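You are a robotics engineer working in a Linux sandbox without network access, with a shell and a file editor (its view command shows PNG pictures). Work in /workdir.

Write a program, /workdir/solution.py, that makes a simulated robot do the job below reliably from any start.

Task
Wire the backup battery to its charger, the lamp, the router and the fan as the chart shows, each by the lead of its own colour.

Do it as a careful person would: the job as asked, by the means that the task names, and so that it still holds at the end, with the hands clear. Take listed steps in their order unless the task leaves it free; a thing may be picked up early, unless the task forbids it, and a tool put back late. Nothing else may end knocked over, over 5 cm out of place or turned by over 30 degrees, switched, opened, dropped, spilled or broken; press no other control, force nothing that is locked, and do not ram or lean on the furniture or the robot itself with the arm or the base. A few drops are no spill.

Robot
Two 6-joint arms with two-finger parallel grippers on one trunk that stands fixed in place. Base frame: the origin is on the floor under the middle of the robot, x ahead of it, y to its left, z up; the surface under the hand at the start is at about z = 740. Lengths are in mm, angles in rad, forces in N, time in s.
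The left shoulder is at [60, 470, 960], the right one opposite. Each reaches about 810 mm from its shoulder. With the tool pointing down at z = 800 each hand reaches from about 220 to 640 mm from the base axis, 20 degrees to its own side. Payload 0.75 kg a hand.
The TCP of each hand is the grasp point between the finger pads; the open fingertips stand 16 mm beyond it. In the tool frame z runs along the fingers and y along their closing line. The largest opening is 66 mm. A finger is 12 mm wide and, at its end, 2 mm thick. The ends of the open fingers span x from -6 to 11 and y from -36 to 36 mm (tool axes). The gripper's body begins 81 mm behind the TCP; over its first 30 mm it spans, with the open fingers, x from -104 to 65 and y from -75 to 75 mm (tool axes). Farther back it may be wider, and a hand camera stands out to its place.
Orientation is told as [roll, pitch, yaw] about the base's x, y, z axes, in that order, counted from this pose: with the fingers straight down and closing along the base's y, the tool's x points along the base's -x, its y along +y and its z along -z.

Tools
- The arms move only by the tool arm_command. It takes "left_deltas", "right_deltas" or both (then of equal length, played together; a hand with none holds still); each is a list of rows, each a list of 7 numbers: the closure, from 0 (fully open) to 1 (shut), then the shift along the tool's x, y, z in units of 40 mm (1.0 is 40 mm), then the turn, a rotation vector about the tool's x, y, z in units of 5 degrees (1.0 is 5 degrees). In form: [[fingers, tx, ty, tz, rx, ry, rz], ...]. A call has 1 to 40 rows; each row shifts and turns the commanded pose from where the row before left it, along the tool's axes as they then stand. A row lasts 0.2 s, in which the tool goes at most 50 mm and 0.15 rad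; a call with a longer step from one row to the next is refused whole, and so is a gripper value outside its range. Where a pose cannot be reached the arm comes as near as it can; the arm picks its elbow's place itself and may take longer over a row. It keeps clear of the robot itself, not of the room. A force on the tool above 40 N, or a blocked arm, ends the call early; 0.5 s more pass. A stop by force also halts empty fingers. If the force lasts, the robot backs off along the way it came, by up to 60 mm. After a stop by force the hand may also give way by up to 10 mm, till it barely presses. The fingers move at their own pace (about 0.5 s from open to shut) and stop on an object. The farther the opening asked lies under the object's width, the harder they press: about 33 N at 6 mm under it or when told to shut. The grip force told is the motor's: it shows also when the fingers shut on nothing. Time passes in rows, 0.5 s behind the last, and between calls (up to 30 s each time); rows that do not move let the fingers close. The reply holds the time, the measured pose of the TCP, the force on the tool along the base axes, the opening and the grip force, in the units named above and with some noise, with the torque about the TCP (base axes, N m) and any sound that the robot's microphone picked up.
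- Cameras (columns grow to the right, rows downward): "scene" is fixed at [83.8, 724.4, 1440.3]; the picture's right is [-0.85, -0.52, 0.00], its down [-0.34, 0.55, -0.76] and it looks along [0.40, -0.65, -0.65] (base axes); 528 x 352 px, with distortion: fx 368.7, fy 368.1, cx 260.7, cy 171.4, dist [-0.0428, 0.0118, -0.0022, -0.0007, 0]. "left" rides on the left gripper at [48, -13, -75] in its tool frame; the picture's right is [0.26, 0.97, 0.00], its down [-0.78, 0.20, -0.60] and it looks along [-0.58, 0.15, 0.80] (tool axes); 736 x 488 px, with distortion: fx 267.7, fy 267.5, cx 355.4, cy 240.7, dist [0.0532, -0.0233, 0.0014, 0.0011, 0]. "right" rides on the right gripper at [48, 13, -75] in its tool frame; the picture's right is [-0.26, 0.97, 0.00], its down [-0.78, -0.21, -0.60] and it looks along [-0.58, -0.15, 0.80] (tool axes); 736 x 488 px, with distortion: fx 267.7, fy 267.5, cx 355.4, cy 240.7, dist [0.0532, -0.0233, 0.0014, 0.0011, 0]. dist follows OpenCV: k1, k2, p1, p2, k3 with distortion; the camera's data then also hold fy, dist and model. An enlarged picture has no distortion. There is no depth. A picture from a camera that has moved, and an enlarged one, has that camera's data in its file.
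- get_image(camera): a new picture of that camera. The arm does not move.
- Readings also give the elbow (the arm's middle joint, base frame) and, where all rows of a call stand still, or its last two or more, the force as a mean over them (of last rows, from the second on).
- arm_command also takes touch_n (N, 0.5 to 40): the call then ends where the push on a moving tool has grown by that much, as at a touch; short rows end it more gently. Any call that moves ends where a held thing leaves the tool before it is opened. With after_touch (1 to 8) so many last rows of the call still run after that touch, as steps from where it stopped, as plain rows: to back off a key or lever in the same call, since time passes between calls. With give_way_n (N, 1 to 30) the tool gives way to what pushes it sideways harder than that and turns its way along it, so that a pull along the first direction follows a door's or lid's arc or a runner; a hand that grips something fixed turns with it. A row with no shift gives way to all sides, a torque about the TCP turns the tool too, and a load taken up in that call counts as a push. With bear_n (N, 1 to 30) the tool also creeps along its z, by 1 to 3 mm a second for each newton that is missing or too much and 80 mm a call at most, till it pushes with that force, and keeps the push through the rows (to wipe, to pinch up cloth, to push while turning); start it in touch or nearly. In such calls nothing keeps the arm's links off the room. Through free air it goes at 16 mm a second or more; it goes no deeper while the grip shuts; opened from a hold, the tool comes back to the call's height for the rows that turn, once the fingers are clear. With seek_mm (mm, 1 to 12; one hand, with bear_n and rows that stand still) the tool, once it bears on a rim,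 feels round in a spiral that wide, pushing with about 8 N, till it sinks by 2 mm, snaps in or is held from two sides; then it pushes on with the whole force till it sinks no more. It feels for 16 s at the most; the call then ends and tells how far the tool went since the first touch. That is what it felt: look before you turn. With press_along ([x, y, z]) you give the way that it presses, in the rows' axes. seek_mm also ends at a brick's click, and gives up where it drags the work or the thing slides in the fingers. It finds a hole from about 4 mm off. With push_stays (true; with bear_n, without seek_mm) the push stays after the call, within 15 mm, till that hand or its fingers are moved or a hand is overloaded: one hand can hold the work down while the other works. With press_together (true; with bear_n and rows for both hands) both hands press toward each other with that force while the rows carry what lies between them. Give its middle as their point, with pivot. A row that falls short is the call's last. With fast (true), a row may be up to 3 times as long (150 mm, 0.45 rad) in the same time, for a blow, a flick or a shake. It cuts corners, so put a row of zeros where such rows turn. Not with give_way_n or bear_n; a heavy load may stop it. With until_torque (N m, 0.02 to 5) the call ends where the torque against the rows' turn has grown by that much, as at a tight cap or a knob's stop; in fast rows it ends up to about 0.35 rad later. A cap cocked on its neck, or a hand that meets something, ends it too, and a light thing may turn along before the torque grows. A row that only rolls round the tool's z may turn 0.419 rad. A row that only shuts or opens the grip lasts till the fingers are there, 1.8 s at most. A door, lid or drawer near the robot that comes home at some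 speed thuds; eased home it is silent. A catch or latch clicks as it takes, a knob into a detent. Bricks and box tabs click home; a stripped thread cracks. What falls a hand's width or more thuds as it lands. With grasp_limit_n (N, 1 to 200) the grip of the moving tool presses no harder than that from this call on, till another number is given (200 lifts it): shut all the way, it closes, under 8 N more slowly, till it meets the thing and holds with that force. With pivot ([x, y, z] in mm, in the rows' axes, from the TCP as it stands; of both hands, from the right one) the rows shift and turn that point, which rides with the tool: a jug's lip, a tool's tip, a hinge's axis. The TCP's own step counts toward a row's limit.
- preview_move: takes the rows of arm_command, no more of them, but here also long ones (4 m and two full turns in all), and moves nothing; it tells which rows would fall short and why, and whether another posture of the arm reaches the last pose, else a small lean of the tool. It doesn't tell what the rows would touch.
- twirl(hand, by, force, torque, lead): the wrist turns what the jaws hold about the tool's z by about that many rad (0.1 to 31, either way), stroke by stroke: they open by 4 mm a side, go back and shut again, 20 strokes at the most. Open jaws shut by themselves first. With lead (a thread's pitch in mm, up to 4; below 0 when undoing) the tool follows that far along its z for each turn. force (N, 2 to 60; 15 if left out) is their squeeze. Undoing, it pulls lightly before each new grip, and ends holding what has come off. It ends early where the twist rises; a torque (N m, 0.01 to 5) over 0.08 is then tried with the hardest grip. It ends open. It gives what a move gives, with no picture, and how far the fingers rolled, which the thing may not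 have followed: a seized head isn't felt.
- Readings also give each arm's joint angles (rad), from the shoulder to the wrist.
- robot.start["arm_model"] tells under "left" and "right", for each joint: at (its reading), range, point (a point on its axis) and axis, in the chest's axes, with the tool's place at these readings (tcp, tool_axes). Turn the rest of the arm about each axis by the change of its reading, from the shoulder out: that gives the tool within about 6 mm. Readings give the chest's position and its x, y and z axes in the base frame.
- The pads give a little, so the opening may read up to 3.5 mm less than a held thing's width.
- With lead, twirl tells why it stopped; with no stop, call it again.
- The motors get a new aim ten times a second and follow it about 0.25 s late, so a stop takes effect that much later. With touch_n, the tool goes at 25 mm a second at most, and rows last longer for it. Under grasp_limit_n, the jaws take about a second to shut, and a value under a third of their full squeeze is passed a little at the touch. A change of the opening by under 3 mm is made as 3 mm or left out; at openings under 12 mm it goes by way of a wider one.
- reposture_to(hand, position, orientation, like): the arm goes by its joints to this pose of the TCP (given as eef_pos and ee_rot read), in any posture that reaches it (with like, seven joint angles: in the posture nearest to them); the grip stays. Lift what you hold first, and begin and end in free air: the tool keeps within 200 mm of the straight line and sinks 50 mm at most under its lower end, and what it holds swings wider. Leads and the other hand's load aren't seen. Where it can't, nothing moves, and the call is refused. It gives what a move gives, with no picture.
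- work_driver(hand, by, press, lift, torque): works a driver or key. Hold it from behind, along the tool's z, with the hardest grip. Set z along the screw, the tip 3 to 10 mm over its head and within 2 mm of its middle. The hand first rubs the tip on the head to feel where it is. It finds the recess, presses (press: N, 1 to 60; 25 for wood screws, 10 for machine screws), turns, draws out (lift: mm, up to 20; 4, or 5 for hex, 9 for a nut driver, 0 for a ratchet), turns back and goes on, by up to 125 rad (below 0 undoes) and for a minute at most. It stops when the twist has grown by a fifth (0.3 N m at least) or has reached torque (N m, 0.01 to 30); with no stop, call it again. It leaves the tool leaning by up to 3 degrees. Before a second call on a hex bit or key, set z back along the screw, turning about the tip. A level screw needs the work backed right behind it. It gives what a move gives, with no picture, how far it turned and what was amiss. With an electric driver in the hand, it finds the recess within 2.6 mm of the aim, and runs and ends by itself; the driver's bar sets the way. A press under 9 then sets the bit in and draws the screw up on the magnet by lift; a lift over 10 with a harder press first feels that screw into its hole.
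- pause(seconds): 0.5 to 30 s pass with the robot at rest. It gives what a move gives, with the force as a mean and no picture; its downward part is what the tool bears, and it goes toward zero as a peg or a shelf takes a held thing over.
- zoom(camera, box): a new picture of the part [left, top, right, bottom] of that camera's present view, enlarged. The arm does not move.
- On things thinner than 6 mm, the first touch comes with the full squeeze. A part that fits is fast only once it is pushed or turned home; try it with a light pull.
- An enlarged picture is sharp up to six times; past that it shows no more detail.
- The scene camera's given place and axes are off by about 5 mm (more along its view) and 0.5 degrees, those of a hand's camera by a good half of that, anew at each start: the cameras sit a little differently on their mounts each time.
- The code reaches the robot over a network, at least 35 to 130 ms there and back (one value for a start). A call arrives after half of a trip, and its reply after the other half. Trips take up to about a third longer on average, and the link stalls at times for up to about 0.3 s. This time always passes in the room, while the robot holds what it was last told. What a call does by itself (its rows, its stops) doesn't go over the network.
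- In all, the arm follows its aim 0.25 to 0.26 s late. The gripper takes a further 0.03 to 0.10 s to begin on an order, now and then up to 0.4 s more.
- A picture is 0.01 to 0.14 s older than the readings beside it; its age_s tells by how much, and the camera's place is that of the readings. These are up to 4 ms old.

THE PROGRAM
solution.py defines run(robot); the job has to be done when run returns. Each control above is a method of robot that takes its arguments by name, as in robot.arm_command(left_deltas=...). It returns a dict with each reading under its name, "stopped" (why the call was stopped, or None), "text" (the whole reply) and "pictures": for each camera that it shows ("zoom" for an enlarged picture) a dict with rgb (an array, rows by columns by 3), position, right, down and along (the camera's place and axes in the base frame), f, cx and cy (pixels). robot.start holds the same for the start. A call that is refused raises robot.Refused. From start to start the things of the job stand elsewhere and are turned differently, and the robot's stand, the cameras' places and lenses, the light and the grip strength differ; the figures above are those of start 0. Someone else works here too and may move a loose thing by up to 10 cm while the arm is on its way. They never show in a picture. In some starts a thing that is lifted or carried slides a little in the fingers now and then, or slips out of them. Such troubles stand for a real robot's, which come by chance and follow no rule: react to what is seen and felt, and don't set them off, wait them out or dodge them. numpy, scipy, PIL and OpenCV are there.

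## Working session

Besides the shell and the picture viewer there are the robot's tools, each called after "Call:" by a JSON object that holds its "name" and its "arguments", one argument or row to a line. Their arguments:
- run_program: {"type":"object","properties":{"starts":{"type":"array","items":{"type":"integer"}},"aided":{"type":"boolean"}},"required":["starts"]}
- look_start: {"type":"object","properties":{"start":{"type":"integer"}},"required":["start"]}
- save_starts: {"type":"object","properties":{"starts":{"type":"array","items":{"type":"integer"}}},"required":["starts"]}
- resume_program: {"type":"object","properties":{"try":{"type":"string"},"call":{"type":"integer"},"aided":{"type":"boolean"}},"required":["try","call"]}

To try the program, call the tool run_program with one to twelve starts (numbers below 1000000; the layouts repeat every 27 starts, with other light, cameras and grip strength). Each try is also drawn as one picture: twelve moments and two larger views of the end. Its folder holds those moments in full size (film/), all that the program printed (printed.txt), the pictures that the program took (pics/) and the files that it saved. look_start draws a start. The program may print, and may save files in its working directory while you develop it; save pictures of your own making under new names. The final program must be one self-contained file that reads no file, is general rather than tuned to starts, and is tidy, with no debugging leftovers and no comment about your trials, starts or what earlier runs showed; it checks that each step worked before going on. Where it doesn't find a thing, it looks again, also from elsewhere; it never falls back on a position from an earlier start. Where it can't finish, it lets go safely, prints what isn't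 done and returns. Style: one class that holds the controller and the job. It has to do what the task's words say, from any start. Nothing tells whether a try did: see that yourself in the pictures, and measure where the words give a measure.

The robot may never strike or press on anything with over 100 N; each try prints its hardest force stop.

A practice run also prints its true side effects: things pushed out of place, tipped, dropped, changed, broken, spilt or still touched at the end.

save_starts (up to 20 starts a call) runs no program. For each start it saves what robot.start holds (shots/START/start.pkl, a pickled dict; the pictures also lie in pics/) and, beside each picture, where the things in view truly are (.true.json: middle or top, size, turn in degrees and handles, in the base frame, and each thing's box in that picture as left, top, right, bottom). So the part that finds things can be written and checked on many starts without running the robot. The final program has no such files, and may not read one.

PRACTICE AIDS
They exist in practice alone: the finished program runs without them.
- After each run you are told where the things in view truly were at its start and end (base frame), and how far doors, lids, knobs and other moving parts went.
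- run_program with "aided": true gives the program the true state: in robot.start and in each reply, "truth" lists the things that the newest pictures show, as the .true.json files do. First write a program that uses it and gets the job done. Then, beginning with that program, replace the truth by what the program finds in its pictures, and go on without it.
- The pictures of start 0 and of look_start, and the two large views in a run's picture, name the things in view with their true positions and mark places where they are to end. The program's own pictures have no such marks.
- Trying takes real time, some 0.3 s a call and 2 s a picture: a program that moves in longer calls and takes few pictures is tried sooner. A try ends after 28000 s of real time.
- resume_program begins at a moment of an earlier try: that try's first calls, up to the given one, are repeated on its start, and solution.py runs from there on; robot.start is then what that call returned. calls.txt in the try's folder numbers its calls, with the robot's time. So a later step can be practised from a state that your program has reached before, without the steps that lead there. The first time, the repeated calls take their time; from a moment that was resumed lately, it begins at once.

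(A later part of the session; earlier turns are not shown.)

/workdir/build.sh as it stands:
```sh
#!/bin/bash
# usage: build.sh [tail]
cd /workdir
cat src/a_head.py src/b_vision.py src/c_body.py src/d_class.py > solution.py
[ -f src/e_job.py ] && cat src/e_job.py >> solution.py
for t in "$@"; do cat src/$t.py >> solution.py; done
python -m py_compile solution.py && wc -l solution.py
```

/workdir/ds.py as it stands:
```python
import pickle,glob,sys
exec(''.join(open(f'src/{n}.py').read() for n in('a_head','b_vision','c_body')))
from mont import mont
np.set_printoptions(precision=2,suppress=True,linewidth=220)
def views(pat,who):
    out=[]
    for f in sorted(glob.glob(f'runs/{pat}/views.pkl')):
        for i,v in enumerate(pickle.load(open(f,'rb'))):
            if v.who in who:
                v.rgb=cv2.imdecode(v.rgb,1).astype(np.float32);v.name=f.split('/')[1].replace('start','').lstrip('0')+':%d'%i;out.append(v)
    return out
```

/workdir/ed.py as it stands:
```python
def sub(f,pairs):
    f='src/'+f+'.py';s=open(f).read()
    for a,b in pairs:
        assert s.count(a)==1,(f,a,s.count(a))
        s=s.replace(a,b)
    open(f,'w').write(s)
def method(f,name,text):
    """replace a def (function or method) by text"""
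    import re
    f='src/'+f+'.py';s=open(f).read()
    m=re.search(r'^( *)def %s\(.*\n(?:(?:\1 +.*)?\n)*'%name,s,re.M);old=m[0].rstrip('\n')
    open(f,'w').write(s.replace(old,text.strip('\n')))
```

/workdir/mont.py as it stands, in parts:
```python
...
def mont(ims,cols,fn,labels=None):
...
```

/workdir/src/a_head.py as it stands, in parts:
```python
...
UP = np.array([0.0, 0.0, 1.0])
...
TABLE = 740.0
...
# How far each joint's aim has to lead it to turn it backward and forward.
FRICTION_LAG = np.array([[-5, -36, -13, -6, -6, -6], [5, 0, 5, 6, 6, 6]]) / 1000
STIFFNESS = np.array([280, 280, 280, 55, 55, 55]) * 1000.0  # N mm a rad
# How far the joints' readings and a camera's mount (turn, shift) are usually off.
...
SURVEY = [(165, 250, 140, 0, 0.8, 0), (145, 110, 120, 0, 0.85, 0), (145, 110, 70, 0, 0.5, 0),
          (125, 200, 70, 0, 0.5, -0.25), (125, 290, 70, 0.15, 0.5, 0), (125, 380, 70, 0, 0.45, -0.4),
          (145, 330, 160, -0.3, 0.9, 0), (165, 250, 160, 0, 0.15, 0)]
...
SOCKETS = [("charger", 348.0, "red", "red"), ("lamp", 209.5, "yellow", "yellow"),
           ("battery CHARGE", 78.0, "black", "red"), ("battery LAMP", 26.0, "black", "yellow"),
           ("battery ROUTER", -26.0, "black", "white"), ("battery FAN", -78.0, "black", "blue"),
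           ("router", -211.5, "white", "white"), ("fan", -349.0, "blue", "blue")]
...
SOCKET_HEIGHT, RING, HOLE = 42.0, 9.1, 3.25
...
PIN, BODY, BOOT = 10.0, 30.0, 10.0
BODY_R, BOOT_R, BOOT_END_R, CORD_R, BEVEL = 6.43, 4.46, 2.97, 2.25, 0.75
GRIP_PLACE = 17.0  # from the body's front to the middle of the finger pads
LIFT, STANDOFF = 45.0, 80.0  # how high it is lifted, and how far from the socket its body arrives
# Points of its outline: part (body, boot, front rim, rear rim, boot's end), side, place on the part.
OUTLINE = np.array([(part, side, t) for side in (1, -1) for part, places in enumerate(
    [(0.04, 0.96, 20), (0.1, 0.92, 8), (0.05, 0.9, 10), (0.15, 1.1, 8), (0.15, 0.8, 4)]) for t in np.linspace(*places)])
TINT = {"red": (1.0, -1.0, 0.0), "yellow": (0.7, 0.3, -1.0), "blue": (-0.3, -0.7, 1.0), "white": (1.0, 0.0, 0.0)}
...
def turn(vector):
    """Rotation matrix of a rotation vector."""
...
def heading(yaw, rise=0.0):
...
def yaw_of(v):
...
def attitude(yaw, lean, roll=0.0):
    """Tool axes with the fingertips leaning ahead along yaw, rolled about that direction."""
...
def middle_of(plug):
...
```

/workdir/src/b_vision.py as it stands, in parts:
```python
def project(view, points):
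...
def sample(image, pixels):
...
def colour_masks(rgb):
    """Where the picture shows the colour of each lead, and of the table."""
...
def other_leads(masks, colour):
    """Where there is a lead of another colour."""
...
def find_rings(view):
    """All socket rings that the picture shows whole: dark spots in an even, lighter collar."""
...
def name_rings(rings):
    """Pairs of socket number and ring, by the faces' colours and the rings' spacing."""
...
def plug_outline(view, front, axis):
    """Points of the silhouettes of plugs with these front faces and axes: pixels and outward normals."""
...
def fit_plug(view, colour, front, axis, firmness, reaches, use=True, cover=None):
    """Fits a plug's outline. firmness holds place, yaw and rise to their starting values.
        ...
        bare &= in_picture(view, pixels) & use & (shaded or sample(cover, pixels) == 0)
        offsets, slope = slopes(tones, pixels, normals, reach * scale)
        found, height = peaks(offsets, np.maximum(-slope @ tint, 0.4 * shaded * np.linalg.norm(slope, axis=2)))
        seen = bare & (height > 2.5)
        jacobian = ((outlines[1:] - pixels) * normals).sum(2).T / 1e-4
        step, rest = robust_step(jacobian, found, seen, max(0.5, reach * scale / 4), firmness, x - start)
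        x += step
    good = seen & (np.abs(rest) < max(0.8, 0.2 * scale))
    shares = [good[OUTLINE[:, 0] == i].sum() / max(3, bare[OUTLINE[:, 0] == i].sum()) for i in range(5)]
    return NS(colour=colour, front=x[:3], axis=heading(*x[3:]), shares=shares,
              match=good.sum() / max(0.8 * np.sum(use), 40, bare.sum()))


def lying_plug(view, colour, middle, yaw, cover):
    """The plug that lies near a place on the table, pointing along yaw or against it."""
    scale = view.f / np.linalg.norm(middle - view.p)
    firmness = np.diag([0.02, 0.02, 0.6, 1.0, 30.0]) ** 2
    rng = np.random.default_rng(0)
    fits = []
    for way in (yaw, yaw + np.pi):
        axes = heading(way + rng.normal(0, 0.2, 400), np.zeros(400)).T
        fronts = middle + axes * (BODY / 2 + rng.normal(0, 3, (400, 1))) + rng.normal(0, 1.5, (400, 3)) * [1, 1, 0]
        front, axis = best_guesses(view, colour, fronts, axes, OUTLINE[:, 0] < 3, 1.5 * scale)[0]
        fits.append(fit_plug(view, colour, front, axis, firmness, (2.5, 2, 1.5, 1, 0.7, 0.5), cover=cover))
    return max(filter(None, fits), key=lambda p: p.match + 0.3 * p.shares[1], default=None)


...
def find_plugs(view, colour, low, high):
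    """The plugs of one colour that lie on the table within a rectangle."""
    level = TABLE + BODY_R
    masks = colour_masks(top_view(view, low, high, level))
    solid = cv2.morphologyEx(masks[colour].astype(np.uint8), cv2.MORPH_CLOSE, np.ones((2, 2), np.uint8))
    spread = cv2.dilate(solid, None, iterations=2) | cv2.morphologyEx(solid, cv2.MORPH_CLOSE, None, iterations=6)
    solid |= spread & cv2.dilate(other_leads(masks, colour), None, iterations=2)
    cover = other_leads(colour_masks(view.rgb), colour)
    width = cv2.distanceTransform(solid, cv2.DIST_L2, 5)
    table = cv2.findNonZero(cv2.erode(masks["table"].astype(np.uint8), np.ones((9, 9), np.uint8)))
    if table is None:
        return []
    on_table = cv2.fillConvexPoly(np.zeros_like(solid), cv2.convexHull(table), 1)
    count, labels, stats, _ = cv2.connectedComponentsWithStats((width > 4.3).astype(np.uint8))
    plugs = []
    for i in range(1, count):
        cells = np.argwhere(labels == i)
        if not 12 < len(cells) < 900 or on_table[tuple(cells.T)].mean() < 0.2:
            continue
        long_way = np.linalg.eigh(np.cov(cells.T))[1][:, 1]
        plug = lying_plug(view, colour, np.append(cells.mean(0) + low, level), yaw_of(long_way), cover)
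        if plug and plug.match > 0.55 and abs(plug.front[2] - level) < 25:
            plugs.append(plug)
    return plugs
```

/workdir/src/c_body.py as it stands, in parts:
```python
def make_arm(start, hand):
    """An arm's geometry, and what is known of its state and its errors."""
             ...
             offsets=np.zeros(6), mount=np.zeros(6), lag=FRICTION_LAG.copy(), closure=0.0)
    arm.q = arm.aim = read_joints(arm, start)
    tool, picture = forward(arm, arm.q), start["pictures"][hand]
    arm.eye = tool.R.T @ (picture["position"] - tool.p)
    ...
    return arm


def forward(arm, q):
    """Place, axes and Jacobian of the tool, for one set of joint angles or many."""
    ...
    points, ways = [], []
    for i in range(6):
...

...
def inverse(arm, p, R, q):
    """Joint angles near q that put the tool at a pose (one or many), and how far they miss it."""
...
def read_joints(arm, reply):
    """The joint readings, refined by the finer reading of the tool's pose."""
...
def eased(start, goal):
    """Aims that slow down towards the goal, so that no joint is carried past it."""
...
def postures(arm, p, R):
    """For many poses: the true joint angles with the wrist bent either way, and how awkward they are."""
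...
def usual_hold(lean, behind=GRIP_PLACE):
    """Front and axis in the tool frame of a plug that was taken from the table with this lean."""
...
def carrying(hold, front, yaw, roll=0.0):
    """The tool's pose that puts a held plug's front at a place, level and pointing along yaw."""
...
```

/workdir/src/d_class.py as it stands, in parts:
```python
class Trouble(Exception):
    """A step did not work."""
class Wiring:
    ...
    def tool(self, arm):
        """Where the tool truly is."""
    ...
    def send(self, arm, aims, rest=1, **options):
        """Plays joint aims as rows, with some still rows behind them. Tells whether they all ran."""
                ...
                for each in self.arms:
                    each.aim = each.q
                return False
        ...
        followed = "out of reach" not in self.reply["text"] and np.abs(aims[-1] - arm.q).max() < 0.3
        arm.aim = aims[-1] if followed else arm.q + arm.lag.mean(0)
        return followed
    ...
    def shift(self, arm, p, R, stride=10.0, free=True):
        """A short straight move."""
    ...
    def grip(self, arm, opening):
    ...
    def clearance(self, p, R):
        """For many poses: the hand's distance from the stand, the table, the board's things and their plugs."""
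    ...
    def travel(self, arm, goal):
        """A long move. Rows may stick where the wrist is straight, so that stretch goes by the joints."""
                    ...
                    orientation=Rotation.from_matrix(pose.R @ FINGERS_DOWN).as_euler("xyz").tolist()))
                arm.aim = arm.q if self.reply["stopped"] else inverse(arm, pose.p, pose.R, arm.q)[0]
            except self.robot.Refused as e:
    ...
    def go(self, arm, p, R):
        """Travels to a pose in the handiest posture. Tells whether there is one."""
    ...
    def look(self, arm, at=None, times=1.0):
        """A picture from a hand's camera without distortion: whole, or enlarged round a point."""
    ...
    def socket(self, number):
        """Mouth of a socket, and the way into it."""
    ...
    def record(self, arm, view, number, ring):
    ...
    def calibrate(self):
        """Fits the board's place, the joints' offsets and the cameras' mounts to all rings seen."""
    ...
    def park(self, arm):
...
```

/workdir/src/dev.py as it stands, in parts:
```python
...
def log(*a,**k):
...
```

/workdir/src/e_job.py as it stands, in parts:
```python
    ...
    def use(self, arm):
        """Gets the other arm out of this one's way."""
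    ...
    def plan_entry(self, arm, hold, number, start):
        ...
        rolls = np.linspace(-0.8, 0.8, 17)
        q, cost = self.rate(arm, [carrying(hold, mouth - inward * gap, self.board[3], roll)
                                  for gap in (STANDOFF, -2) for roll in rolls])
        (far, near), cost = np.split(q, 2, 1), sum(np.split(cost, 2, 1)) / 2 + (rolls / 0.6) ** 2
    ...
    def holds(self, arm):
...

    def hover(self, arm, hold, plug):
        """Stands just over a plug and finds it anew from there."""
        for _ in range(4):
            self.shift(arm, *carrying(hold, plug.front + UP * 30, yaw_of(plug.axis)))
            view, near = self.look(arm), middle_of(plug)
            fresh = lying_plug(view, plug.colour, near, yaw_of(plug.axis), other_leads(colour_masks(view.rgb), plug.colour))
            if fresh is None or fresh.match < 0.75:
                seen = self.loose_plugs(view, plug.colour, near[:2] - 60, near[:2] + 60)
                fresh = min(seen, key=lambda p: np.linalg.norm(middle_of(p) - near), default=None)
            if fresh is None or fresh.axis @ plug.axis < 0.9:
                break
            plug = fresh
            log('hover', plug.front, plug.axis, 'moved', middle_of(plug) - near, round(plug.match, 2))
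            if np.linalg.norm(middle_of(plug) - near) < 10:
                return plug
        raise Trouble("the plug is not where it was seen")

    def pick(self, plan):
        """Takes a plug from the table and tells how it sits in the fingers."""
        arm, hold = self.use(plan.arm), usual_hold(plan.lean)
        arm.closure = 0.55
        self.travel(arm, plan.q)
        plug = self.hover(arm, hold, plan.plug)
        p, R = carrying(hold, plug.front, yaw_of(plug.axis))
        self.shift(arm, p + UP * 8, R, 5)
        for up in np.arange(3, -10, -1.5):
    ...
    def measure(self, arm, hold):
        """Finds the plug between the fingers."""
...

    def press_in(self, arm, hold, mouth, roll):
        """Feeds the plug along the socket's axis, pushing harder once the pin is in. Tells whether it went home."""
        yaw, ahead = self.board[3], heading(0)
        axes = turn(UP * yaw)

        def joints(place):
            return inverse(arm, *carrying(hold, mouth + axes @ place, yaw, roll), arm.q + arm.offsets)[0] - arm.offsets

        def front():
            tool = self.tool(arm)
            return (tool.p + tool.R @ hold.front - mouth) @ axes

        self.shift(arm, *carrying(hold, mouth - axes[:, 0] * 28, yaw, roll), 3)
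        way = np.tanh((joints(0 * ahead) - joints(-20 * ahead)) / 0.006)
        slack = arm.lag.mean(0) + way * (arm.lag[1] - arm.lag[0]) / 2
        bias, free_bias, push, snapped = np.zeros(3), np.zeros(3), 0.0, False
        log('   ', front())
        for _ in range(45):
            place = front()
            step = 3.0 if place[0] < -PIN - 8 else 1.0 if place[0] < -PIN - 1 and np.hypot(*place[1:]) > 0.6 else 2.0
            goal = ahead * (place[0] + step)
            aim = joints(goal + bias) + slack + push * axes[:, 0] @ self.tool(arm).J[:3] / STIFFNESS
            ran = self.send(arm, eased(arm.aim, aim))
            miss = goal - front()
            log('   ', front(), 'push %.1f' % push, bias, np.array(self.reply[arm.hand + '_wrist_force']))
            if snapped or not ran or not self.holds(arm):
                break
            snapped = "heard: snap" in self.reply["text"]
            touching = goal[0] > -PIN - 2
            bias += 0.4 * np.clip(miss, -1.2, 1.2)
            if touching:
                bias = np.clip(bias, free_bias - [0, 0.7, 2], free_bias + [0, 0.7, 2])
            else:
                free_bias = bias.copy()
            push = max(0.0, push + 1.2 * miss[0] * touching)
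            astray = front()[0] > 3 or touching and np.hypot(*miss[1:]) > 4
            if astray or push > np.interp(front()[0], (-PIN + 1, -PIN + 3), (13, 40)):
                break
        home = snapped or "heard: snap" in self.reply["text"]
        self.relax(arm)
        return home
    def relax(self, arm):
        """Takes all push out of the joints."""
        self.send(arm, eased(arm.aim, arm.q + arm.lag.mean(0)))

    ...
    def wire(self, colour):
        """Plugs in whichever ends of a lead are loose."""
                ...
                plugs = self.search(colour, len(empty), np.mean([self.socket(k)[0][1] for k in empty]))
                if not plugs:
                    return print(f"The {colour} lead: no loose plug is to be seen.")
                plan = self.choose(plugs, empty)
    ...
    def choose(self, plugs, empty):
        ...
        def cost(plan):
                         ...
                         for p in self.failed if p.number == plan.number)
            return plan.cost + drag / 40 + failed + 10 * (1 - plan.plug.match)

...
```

View /workdir/tmp/a.png

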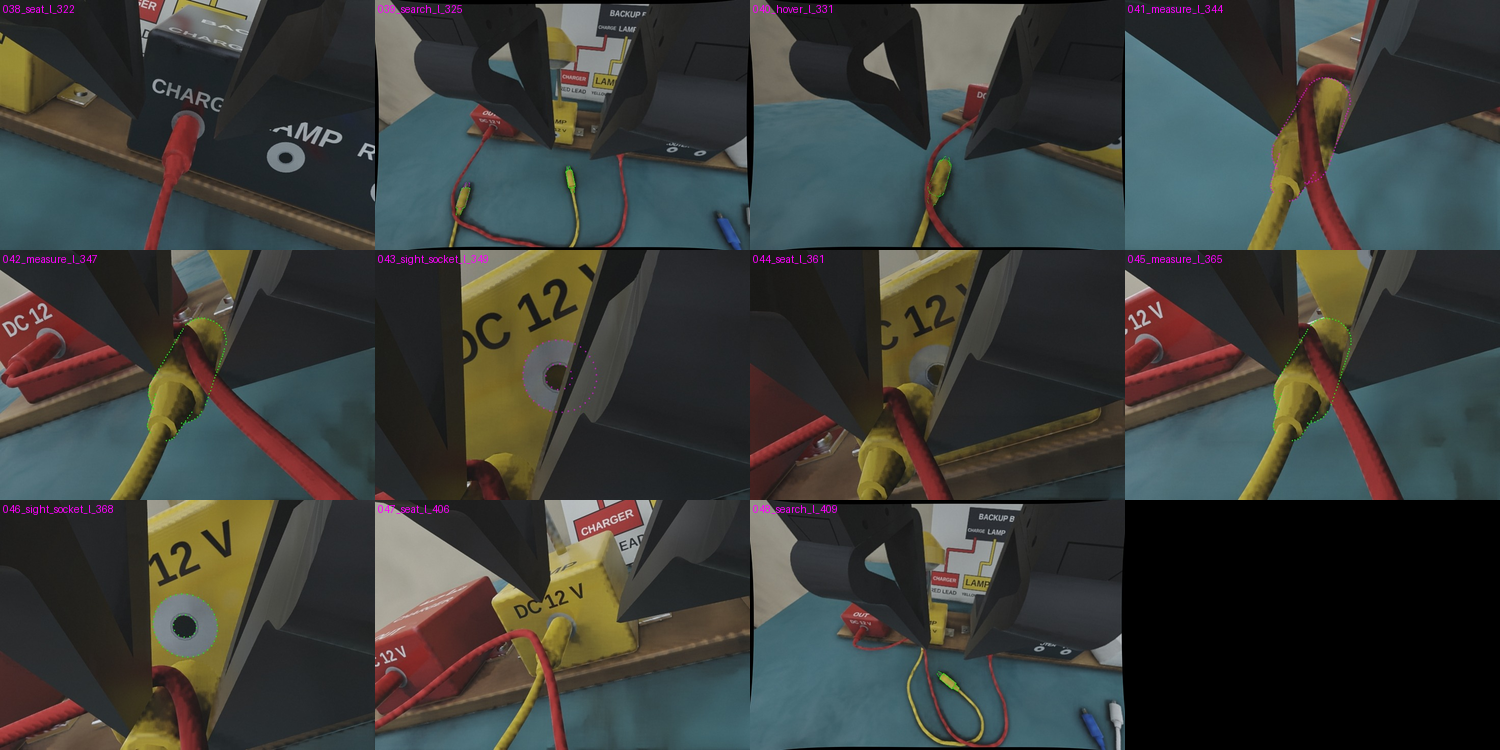

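```bash
cd /workdir && cat >> src/b_vision.py <<'E'


def seated_plug(view, colour, mouth, inward):
    """The plug that sticks in a socket, with its gap to the mouth."""
    firmness = np.diag([1.0, 1.0, 1.0, 15, 15]) ** 2
    firmness[:3, :3] -= 0.99 * np.outer(inward, inward)
    fits = [fit_plug(view, colour, mouth - inward * gap, inward, firmness, (3, 2, 1.5, 1, 0.7, 0.5)) for gap in (0, 4, 8)]
    plug = max(filter(None, fits), key=lambda fit: fit.match, default=None)
    return plug and NS(match=plug.match, gap=(mouth - plug.front) @ inward, front=plug.front, axis=plug.axis)
E
cat > v5.py <<'E'
from ds import *
V=views(sys.argv[1],['seat','inspect']);ims=[];N=[];o={}
for v in V:
    im=v.rgb.astype(np.uint8)
    d=[abs(m[1]-v.tool.p[1]) for m,_ in v.sockets]
    for k in np.argsort(d)[:1 if v.who=='seat' else 2]:
        p=seated_plug(v,SOCKETS[k][3],*v.sockets[k])
        o.setdefault((v.name.split(':')[0],v.who[0]),[]).append('%d%s %.2f %.1f'%(k,'' if k in v.done else 'X',p.match,p.gap))
        for u in plug_outline(v,p.front,p.axis)[0]: cv2.circle(im,tuple(int(x) for x in u.round()),0,(0,255,0),-1)
    if v.who=='inspect': ims.append(im[::-1,::-1]);N.append(v.name)
for k,x in sorted(o.items(),key=lambda x:x[0][1]): print(*k,' | '.join(x))
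mont(ims[:4],2,'tmp/a.png',N)
E
python v5.py '020*'; python v5.py '017_start1*' | grep ' i '
```

```text
20_1 i 1 0.95 1.7 | 0 0.93 2.3 | 3 0.93 1.0 | 2 0.87 1.1 | 5 0.82 0.4 | 4 0.73 -0.0 | 7 0.93 1.3 | 6 0.99 2.1
20_10 i 0 0.97 1.5 | 1 0.87 1.1 | 2 0.95 2.0 | 3 0.99 1.6 | 4 0.92 2.6 | 5 0.95 1.3 | 6 0.95 2.1 | 7 0.96 1.4
20_12 i 1 0.93 0.8 | 0 0.92 0.2 | 3 0.99 2.3 | 2 0.82 1.9 | 5 0.92 2.5 | 4 0.70 1.2 | 7 0.98 0.3 | 6 0.93 0.3
20_16 i 1 0.99 1.3 | 0 0.98 0.8 | 2 1.00 1.1 | 3 0.98 0.5 | 4 0.82 0.4 | 5 0.92 0.3 | 6 1.00 2.0 | 7 0.92 1.5
20_1 s 2X 0.75 4.9 | 0 0.89 2.0 | 2X 0.71 7.2 | 2 0.86 1.4 | 1X 0.28 0.5 | 1 0.68 1.0 | 3 0.89 1.0 | 6 0.96 2.0 | 4 0.96 1.2 | 7 0.83 1.0 | 5 0.79 1.5
20_10 s 2 0.89 2.1 | 0 0.88 3.3 | 3X 0.73 5.4 | 3 0.90 2.4 | 1 0.79 1.8 | 6 1.00 0.8 | 4 0.99 2.6 | 7 0.88 2.4 | 5 0.95 1.6
20_12 s 2 0.85 1.6 | 0 0.80 1.4 | 1 0.88 1.4 | 3 0.86 1.8 | 6 0.98 0.7 | 4 0.99 2.6 | 7 0.89 1.4 | 5 0.91 3.5
20_16 s 2 0.90 2.4 | 0 0.86 2.5 | 1 0.84 1.9 | 3 0.88 1.6 | 6 0.96 1.4 | 4 0.97 1.3 | 7 0.90 2.1 | 5 0.84 0.9
17_1 i 0 0.97 1.0 | 1X 0.20 3.2 | 3X 0.27 -2.7 | 2 0.91 0.9 | 5 0.83 0.5 | 4 0.70 -0.5 | 7 0.98 1.2 | 6 1.00 1.9
17_10 i 0 0.87 1.7 | 1 0.97 1.7 | 2 0.88 1.9 | 3 0.96 2.0 | 4 0.91 2.8 | 5 0.74 1.3 | 6 0.95 2.6 | 7 0.92 1.8
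17_12 i 1X 0.27 3.7 | 0 0.97 0.9 | 3X 0.39 -1.9 | 2 0.84 2.0 | 5 0.95 3.2 | 4 0.67 2.0 | 7 0.98 -0.2 | 6 1.00 -0.1
17_16 i 0 0.99 0.7 | 1X 0.30 -3.1 | 2 0.97 1.1 | 3X 0.33 -2.9 | 5 0.96 -0.2 | 4 0.75 -0.9 | 6 0.97 1.3 | 7 0.95 1.2
```

View /workdir/tmp/a.png

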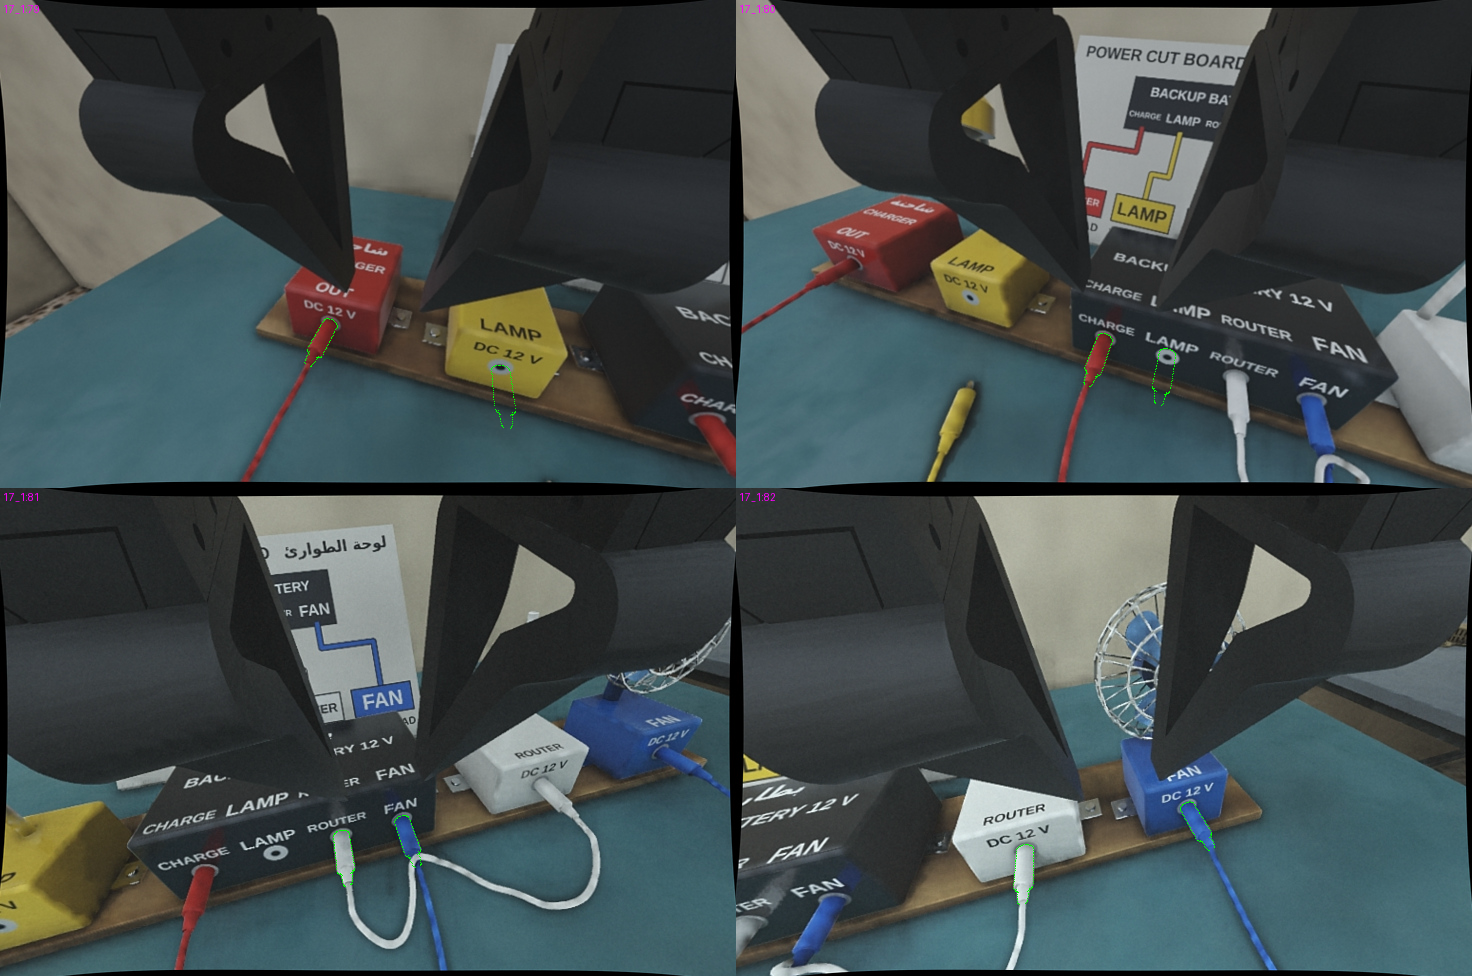

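```bash
cd /workdir && python - <<'E'
from ed import *
sub('a_head',[('[280, 280, 280, 55, 55, 55]','[160, 240, 320, 57, 90, 40]'),('[[-5, -36, -13, -6, -6, -6], [5, 0, 5, 6, 6, 6]]','[[-4, -40, -14, -6, -6, -6], [4, -3, 5, 6, 6, 6]]'),
('LIFT, STANDOFF = 45.0, 80.0  # how high it is lifted, and how far from the socket its body arrives','LIFT, STANDOFF = 60.0, 65.0  # how high it is carried, and how far from the socket its body arrives')])
sub('c_body',[('''    arm.q = arm.aim = read_joints(arm, start)
''','''    arm.q = read_joints(arm, start)
    arm.aim = at_rest(arm)
'''),('''def forward(''','''def at_rest(arm):
    """The aim with which the joints stay where they are and push nowhere."""
    return arm.q + arm.lag.mean(0)


def forward(''')])
sub('d_class',[('each.aim = each.q','each.aim = at_rest(each)'),('else arm.q + arm.lag.mean(0)','else at_rest(arm)'),('arm.aim = arm.q if self.reply["stopped"]','arm.aim = at_rest(arm) if self.reply["stopped"]')])
method('b_vision','seated_plug','''
def way_in(view, plug, cover):
    """How to take a plug among other leads: how far behind the grip to come down, and whether to draw it out."""
    places = np.arange(-120, 17)
    grid = plug.front + places[:, None, None] * plug.axis + np.arange(-16, 17)[:, None] * np.cross(UP, plug.axis)
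    seen = sample(cv2.erode(cover, None), project(view, grid))
    seen[places > -3, 12:21] = 0  # its own pin
    taken = places[seen.sum(1) >= 3] + GRIP_PLACE
    back = min(range(-20, 75, 5), key=lambda b: abs(b) + 30 * max(0, np.sum(np.abs(taken + b + 6) < 15) - 1))
    return NS(back=back, draw=np.sum(taken > -back) > 1)


def seated_plug(view, colour, mouth, inward):
    """The plug that sticks in a socket, if there is one."""
    firmness = np.diag([1.0, 1.0, 1.0, 15, 15]) ** 2
    firmness[:3, :3] -= 0.99 * np.outer(inward, inward)
    fits = [fit_plug(view, colour, mouth - inward * gap, inward, firmness, (3, 2, 1.5, 1, 0.7, 0.5)) for gap in (0, 4, 8)]
    return max((plug for plug in fits if plug and plug.match > 0.55), key=lambda plug: plug.match, default=None)
''')
sub('b_vision',[('''    return max(filter(None, fits), key=lambda p: p.match + 0.3 * p.shares[1], default=None)
''','''    plug = max(filter(None, fits), key=lambda p: p.match + 0.3 * p.boot, default=None)
    return plug and NS(**vars(plug), **vars(way_in(view, plug, cover)))
'''),('''    shares = [good[OUTLINE[:, 0] == i].sum() / max(3, bare[OUTLINE[:, 0] == i].sum()) for i in range(5)]
    return NS(colour=colour, front=x[:3], axis=heading(*x[3:]), shares=shares,
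''','''    boot = OUTLINE[:, 0] == 1
    return NS(colour=colour, front=x[:3], axis=heading(*x[3:]), boot=good[boot].sum() / max(3, bare[boot].sum()),
''')])
E
cat > v6.py <<'E'
from ds import *
V=views(sys.argv[1],['hover']);ims=[];N=[];n=0
for v in V:
    yaw=yaw_of(np.cross(v.tool.R[:,1],UP));near=np.append((v.tool.p+v.tool.R@[2.5,0,14])[:2],746.4);m=colour_masks(v.rgb)
    c=max(TINT,key=lambda c:sample(m[c].astype(np.uint8),project(v,near+np.random.normal(0,5,(200,3))*[1,1,0])).sum())
    p=lying_plug(v,c,near,yaw,other_leads(m,c));n+=1
    if p.back or p.draw:
        u=project(v,middle_of(p)).astype(int);ims.append(cv2.getRectSubPix(v.rgb.astype(np.uint8),(200,220),(float(u[0]),float(u[1]-30)))[::-1,::-1]);N.append('%s %s %d %d'%(v.name,c[0],p.back,p.draw))
print(n,len(ims));mont(ims,7,'tmp/a.png',N)
E
python v6.py '0[12][70]*'
```

```text
104 18
```

View /workdir/tmp/a.png

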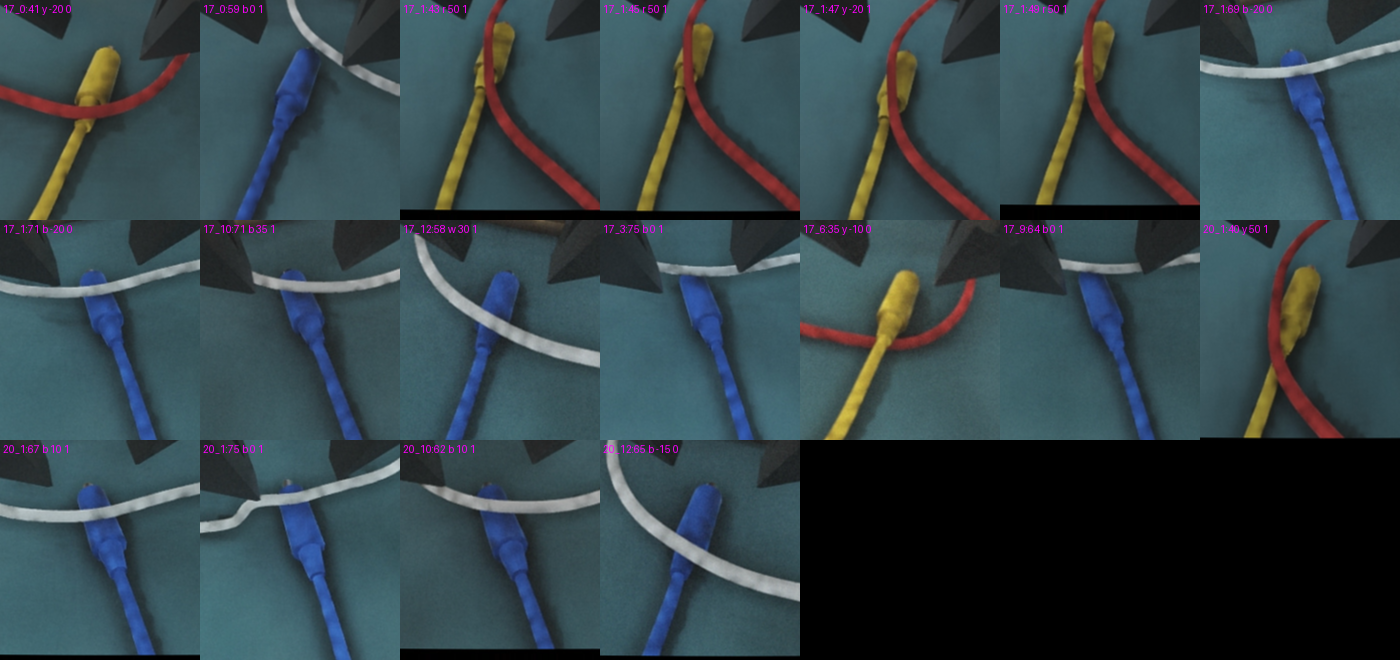

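```bash
cd /workdir && python - <<'E'
from ed import *
sub('b_vision',[('''    plug = max(filter(None, fits), key=lambda p: p.match + 0.3 * p.boot, default=None)
    return plug and NS(**vars(plug), **vars(way_in(view, plug, cover)))
''','''    return max(filter(None, fits), key=lambda p: p.match + 0.3 * p.boot, default=None)
'''),('            plugs.append(plug)\n','            plugs.append(NS(**vars(plug), crossings=crossings(view, plug, cover)))\n')])
method('b_vision','way_in','''
def crossings(view, plug, cover):
    """The places along a plug, counted from its grip, at which another lead lies in the fingers' way."""
    places = np.arange(-120, 17)
    grid = plug.front + places[:, None, None] * plug.axis + np.arange(-16, 17)[:, None] * np.cross(UP, plug.axis)
    seen = sample(cv2.erode(cover, None), project(view, grid + UP * BODY_R))
    seen[places > -8, 11:22] = 0  # its own pin
    return places[seen.sum(1) >= 3] + GRIP_PLACE
''')
method('e_job','hover','''
    def hover(self, arm, hold, plug):
        """Stands just over a plug and finds it anew from there."""
        self.shift(arm, *carrying(hold, plug.front + UP * 30, yaw_of(plug.axis)))
        view = self.look(arm)
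        cover = other_leads(colour_masks(view.rgb), plug.colour)
        fresh = lying_plug(view, plug.colour, middle_of(plug), yaw_of(plug.axis), cover)
        log('hover', fresh and (fresh.front, 'moved', middle_of(fresh) - middle_of(plug), round(fresh.match, 2)))
        if not fresh or fresh.match < 0.6 or fresh.axis @ plug.axis < 0.9:
            raise Trouble("the plug is not where it was seen")
        return fresh

    def touch_down(self, arm, p, R):
        """Lowers the open fingers to the table. Tells whether they got there."""
        self.shift(arm, p + UP * 30, R)
        self.shift(arm, p + UP * 5, R, 5, free=False)
        heights = [np.inf, np.inf]
        for up in np.arange(2, -10, -1.5):
            self.shift(arm, p + UP * up, R, 3, free=False)
            heights.append(self.tool(arm).p[2] - p[2])
            if heights[-1] < -0.7 or up < -2 and heights[-3] - heights[-1] < 0.5:
                break
        log('down', np.array(heights[2:]))
        return heights[-1] < 2
''')
method('e_job','pick','''
    def close_on_plug(self, arm):
        self.relax(arm)
        self.grip(arm, 0)
        log('grip', self.reply[arm.hand + '_opening'], self.reply[arm.hand + '_finger_force'])
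        if not self.holds(arm):
            raise Trouble("the fingers did not close on the plug alone")

    def take_from_table(self, arm, hold, plug):
        """Comes down where no other lead crosses, slides to the grip, and draws the plug out from under such a lead."""
        crossed, plug = plug.crossings, self.hover(arm, hold, plug)
        ahead = heading(yaw_of(plug.axis))
        p, R = carrying(hold, np.append(plug.front[:2], self.board[2] - SOCKET_HEIGHT + BODY_R), yaw_of(ahead))
        best = min(range(-20, 75, 5), key=lambda back: abs(back) + 30 * max(0, np.sum(abs(crossed + back + 3) < 15) - 1))
        for back in (best, best + 20, best + 40):
            if self.touch_down(arm, p - ahead * back, R):
                break
            self.shift(arm, p - ahead * back + UP * 30, R)
        if back:
            self.shift(arm, p + UP, R, 3, free=False)
            self.shift(arm, p - UP, R, 3, free=False)
        log('cross', crossed[[0, -1]] if len(crossed) else '', back, self.tool(arm).p - p)
        self.close_on_plug(arm)
        if np.sum(crossed > -back) > 1:
            p = p - ahead * np.clip(self.clearance((p - ahead * 45)[None], R[None])[0] + 35, 10, 45)
            self.shift(arm, p + UP * 2, R, 5, free=False)
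        self.shift(arm, p + UP * LIFT, R)

    def take_from_socket(self, arm, hold, plug):
        """Draws out a plug that is only part of the way in."""
        p, R = carrying(hold, plug.front, self.board[3])
        self.shift(arm, p + UP * 20, R)
        self.shift(arm, p - UP, R, 3)
        self.close_on_plug(arm)
        self.back_off(arm)

    def back_off(self, arm):
        tool = self.tool(arm)
        self.shift(arm, tool.p - heading(self.board[3]) * 30, tool.R, 3, free=False)

    def pick(self, plan):
        """Takes a plug and tells how it sits in the fingers."""
        arm, hold = self.use(plan.arm), usual_hold(plan.lean)
        arm.closure = 0.55
        self.travel(arm, plan.q)
        take = self.take_from_socket if plan.plug.front[2] > self.board[2] - 10 else self.take_from_table
        take(arm, hold, plan.plug)
        return self.measure(arm, NS(colour=plan.plug.colour, **vars(hold)))
''')
method('e_job','press_in','''
    def press_in(self, arm, hold, mouth, roll):
        """Feeds the plug along the socket's axis, pushing harder once the pin is in. Tells whether it went home."""
        yaw, ahead = self.board[3], heading(0)
        axes = turn(UP * yaw)

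        def joints(place):
            return inverse(arm, *carrying(hold, mouth + axes @ place, yaw, roll), arm.q + arm.offsets)[0] - arm.offsets

        def front():
            tool = self.tool(arm)
            return (tool.p + tool.R @ hold.front - mouth) @ axes

        self.shift(arm, *carrying(hold, mouth - axes[:, 0] * 28, yaw, roll), 3)
        way = np.tanh((joints(0 * ahead) - joints(-20 * ahead)) / 0.006)
        slack = arm.lag.mean(0) + way * (arm.lag[1] - arm.lag[0]) / 2
        bias = free_bias = np.zeros(3)
        push, stops, home = 0.0, 0, False
        for _ in range(50):
            place = front()
            step = 3.0 if place[0] < -PIN - 8 else 1.0 if place[0] < -PIN - 1 and np.hypot(*place[1:]) > 0.6 else 2.0
            goal = ahead * (place[0] + step)
            aim = joints(goal + bias) + slack + push * axes[:, 0] @ self.tool(arm).J[:3] / STIFFNESS
            ran = self.send(arm, [aim] if stops else eased(arm.aim, aim))
            log('   ', front(), 'push %.1f' % push, bias, np.array(self.reply[arm.hand + '_wrist_force']))
            if home or not self.holds(arm):
                break
            home = "heard: snap" in self.reply["text"]
            stops += not ran
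            miss, touching = goal - front(), goal[0] > -PIN - 2
            bias = bias + 0.4 * np.clip(miss, -1.2, 1.2)
            if touching:
                # The hole guides the pin from here on: steering against it would jam it.
                bias = np.clip(bias, free_bias - [0, 0.7, 2], free_bias + [0, 0.7, 2])
                push = max(0.0, push + 1.2 * miss[0] + 3 * (not ran))
            else:
                free_bias = bias
            astray = front()[0] > 3 or touching and np.hypot(*miss[1:]) > 4
            if astray or stops > 3 or home and not ran or push > np.interp(front()[0], (1 - PIN, 3 - PIN), (12, 36)):
                break
        self.relax(arm)
        return home
''')
sub('e_job',[('eased(arm.aim, arm.q + arm.lag.mean(0))','eased(arm.aim, at_rest(arm))'),
('''            tool = self.tool(arm)
            self.shift(arm, tool.p - heading(self.board[3]) * 25, tool.R, 5, free=False)
''','''            self.back_off(arm)
'''),('''carrying(hold, mouth - inward * gap, self.board[3], roll)
                                  for gap in (STANDOFF, -2) for roll in rolls])''','''carrying(hold, front, self.board[3], roll) for front in
                                  (mouth - inward * STANDOFF + UP * 22, mouth + inward * 2) for roll in rolls])'''),
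('''                if not plugs:
                    return print''','''                for number in empty if len(plugs) < len(empty) else ():
                    if plug := self.plug_in(number):
                        plugs, empty = [NS(**vars(plug), crossings=())], [number]
                if not plugs:
                    return print'''),
('+ failed + 10 * (1 - plan.plug.match)','+ failed + 10 * (1 - plan.plug.match) + crossed / 3'),
('''            return plan.cost + drag''','''            crossed = np.sum(np.abs(plan.plug.crossings) < 30)
            return plan.cost + drag'''),
])
method('e_job','inspect','''
    def plug_in(self, number):
        """Looks down at a socket, from either side if need be, for the plug that sticks in it."""
        mouth, inward = self.socket(number)
        arm, seen = self.use(self.arms[int(mouth[1] < 0)]), []
        for aside in (0, 40, -40):
            if self.go(arm, mouth - inward * 75 + [0, aside, 135], attitude(self.board[3], 0.35)):
                seen += filter(None, [seated_plug(self.look(arm), SOCKETS[number][3], mouth, inward)])
            if seen and seen[-1].gap < HOME_GAP:
                break
        log('seen', number, [(round(float(p.match), 2), round(float(p.gap), 1)) for p in seen])
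        return min(seen, key=lambda plug: plug.gap, default=None)

    def inspect(self):
        """Checks that the plugs are still home."""
        for number in sorted(self.done, reverse=True):
            plug = self.plug_in(number)
            if plug is None or plug.gap >= HOME_GAP:
                print(f"The plug in the {SOCKETS[number][0]} socket has come out.")
                self.done.remove(number)
''')
sub('b_vision',[('''    return max((plug for plug in fits if plug and plug.match > 0.55), key=lambda plug: plug.match, default=None)
''','''    plug = max((plug for plug in fits if plug and plug.match > 0.55), key=lambda plug: plug.match, default=None)
    return plug and NS(**vars(plug), gap=(mouth - plug.front) @ inward)
''')])
sub('a_head',[('LIFT, STANDOFF =','HOME_GAP = 4.5  # the widest gap that a picture shows between a socket and a plug that is home\nLIFT, STANDOFF =')])
method('e_job','work','''
    def find_board(self):
        """Surveys with each arm, again and from elsewhere if it has seen too few sockets."""
        for arm in self.arms:
            self.park(arm)
        for arm, aside in product(self.arms[::-1], (0, 90, -90)):
            if sum(sighting.arm is arm for sighting in self.sightings) < 12:
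                self.survey(self.use(arm), aside)
                log(len(self.sightings), self.board, np.degrees(arm.offsets), arm.mount)
        if self.board is None:
            raise Trouble("the sockets are nowhere to be seen")

    def work(self):
        for _ in range(3):
            try:
                self.find_board()
                for colour in LEADS:
                    self.wire(colour)
                self.inspect()
            except self.troubles as trouble:
                print(f"The work broke off: {trouble}.")
            if len(self.done) == len(SOCKETS):
                break
        for arm in self.arms:
            with suppress(*self.troubles):
                self.park(arm)
        missing = [socket[0] for number, socket in enumerate(SOCKETS) if number not in self.done]
        print("Not plugged in: " + ", ".join(missing) + "." if missing else "All four leads are plugged in.")
''')
method('d_class','survey','''
    def survey(self, arm, aside):
        """Looks at the sockets from many postures."""
        for back, y, z, yaw, lean, roll in SURVEY:
            spot = [(520 if self.board is None else self.board[0]) - back, y * arm.side + aside, TABLE + z]
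            if self.board is not None:
                spot[0] -= (spot[1] - self.board[1]) * np.tan(self.board[3])
            if not self.go(arm, spot, attitude(yaw * arm.side, lean, roll * arm.side)):
                continue
            view = self.look(arm)
            for number, ring in name_rings(find_rings(view)):
                self.record(arm, view, number, ring)
            if self.sightings:
                self.calibrate()
''')
sub('a_head',[('ALONG = ','LEADS = ("red", "yellow", "white", "blue")\nALONG = ')])
E
./build.sh dev; tail -c 300 src/d_class.py; head -c 100 src/e_job.py
```

```text
1178 solution.py
(arm, spot, attitude(yaw * arm.side, lean, roll * arm.side)):
                continue
            view = self.look(arm)
            for number, ring in name_rings(find_rings(view)):
                self.record(arm, view, number, ring)
            if self.sightings:
                self.calibrate()

    def loose_plugs(self, view, colour, low, high):
        """The plugs that lie in front of the b
```

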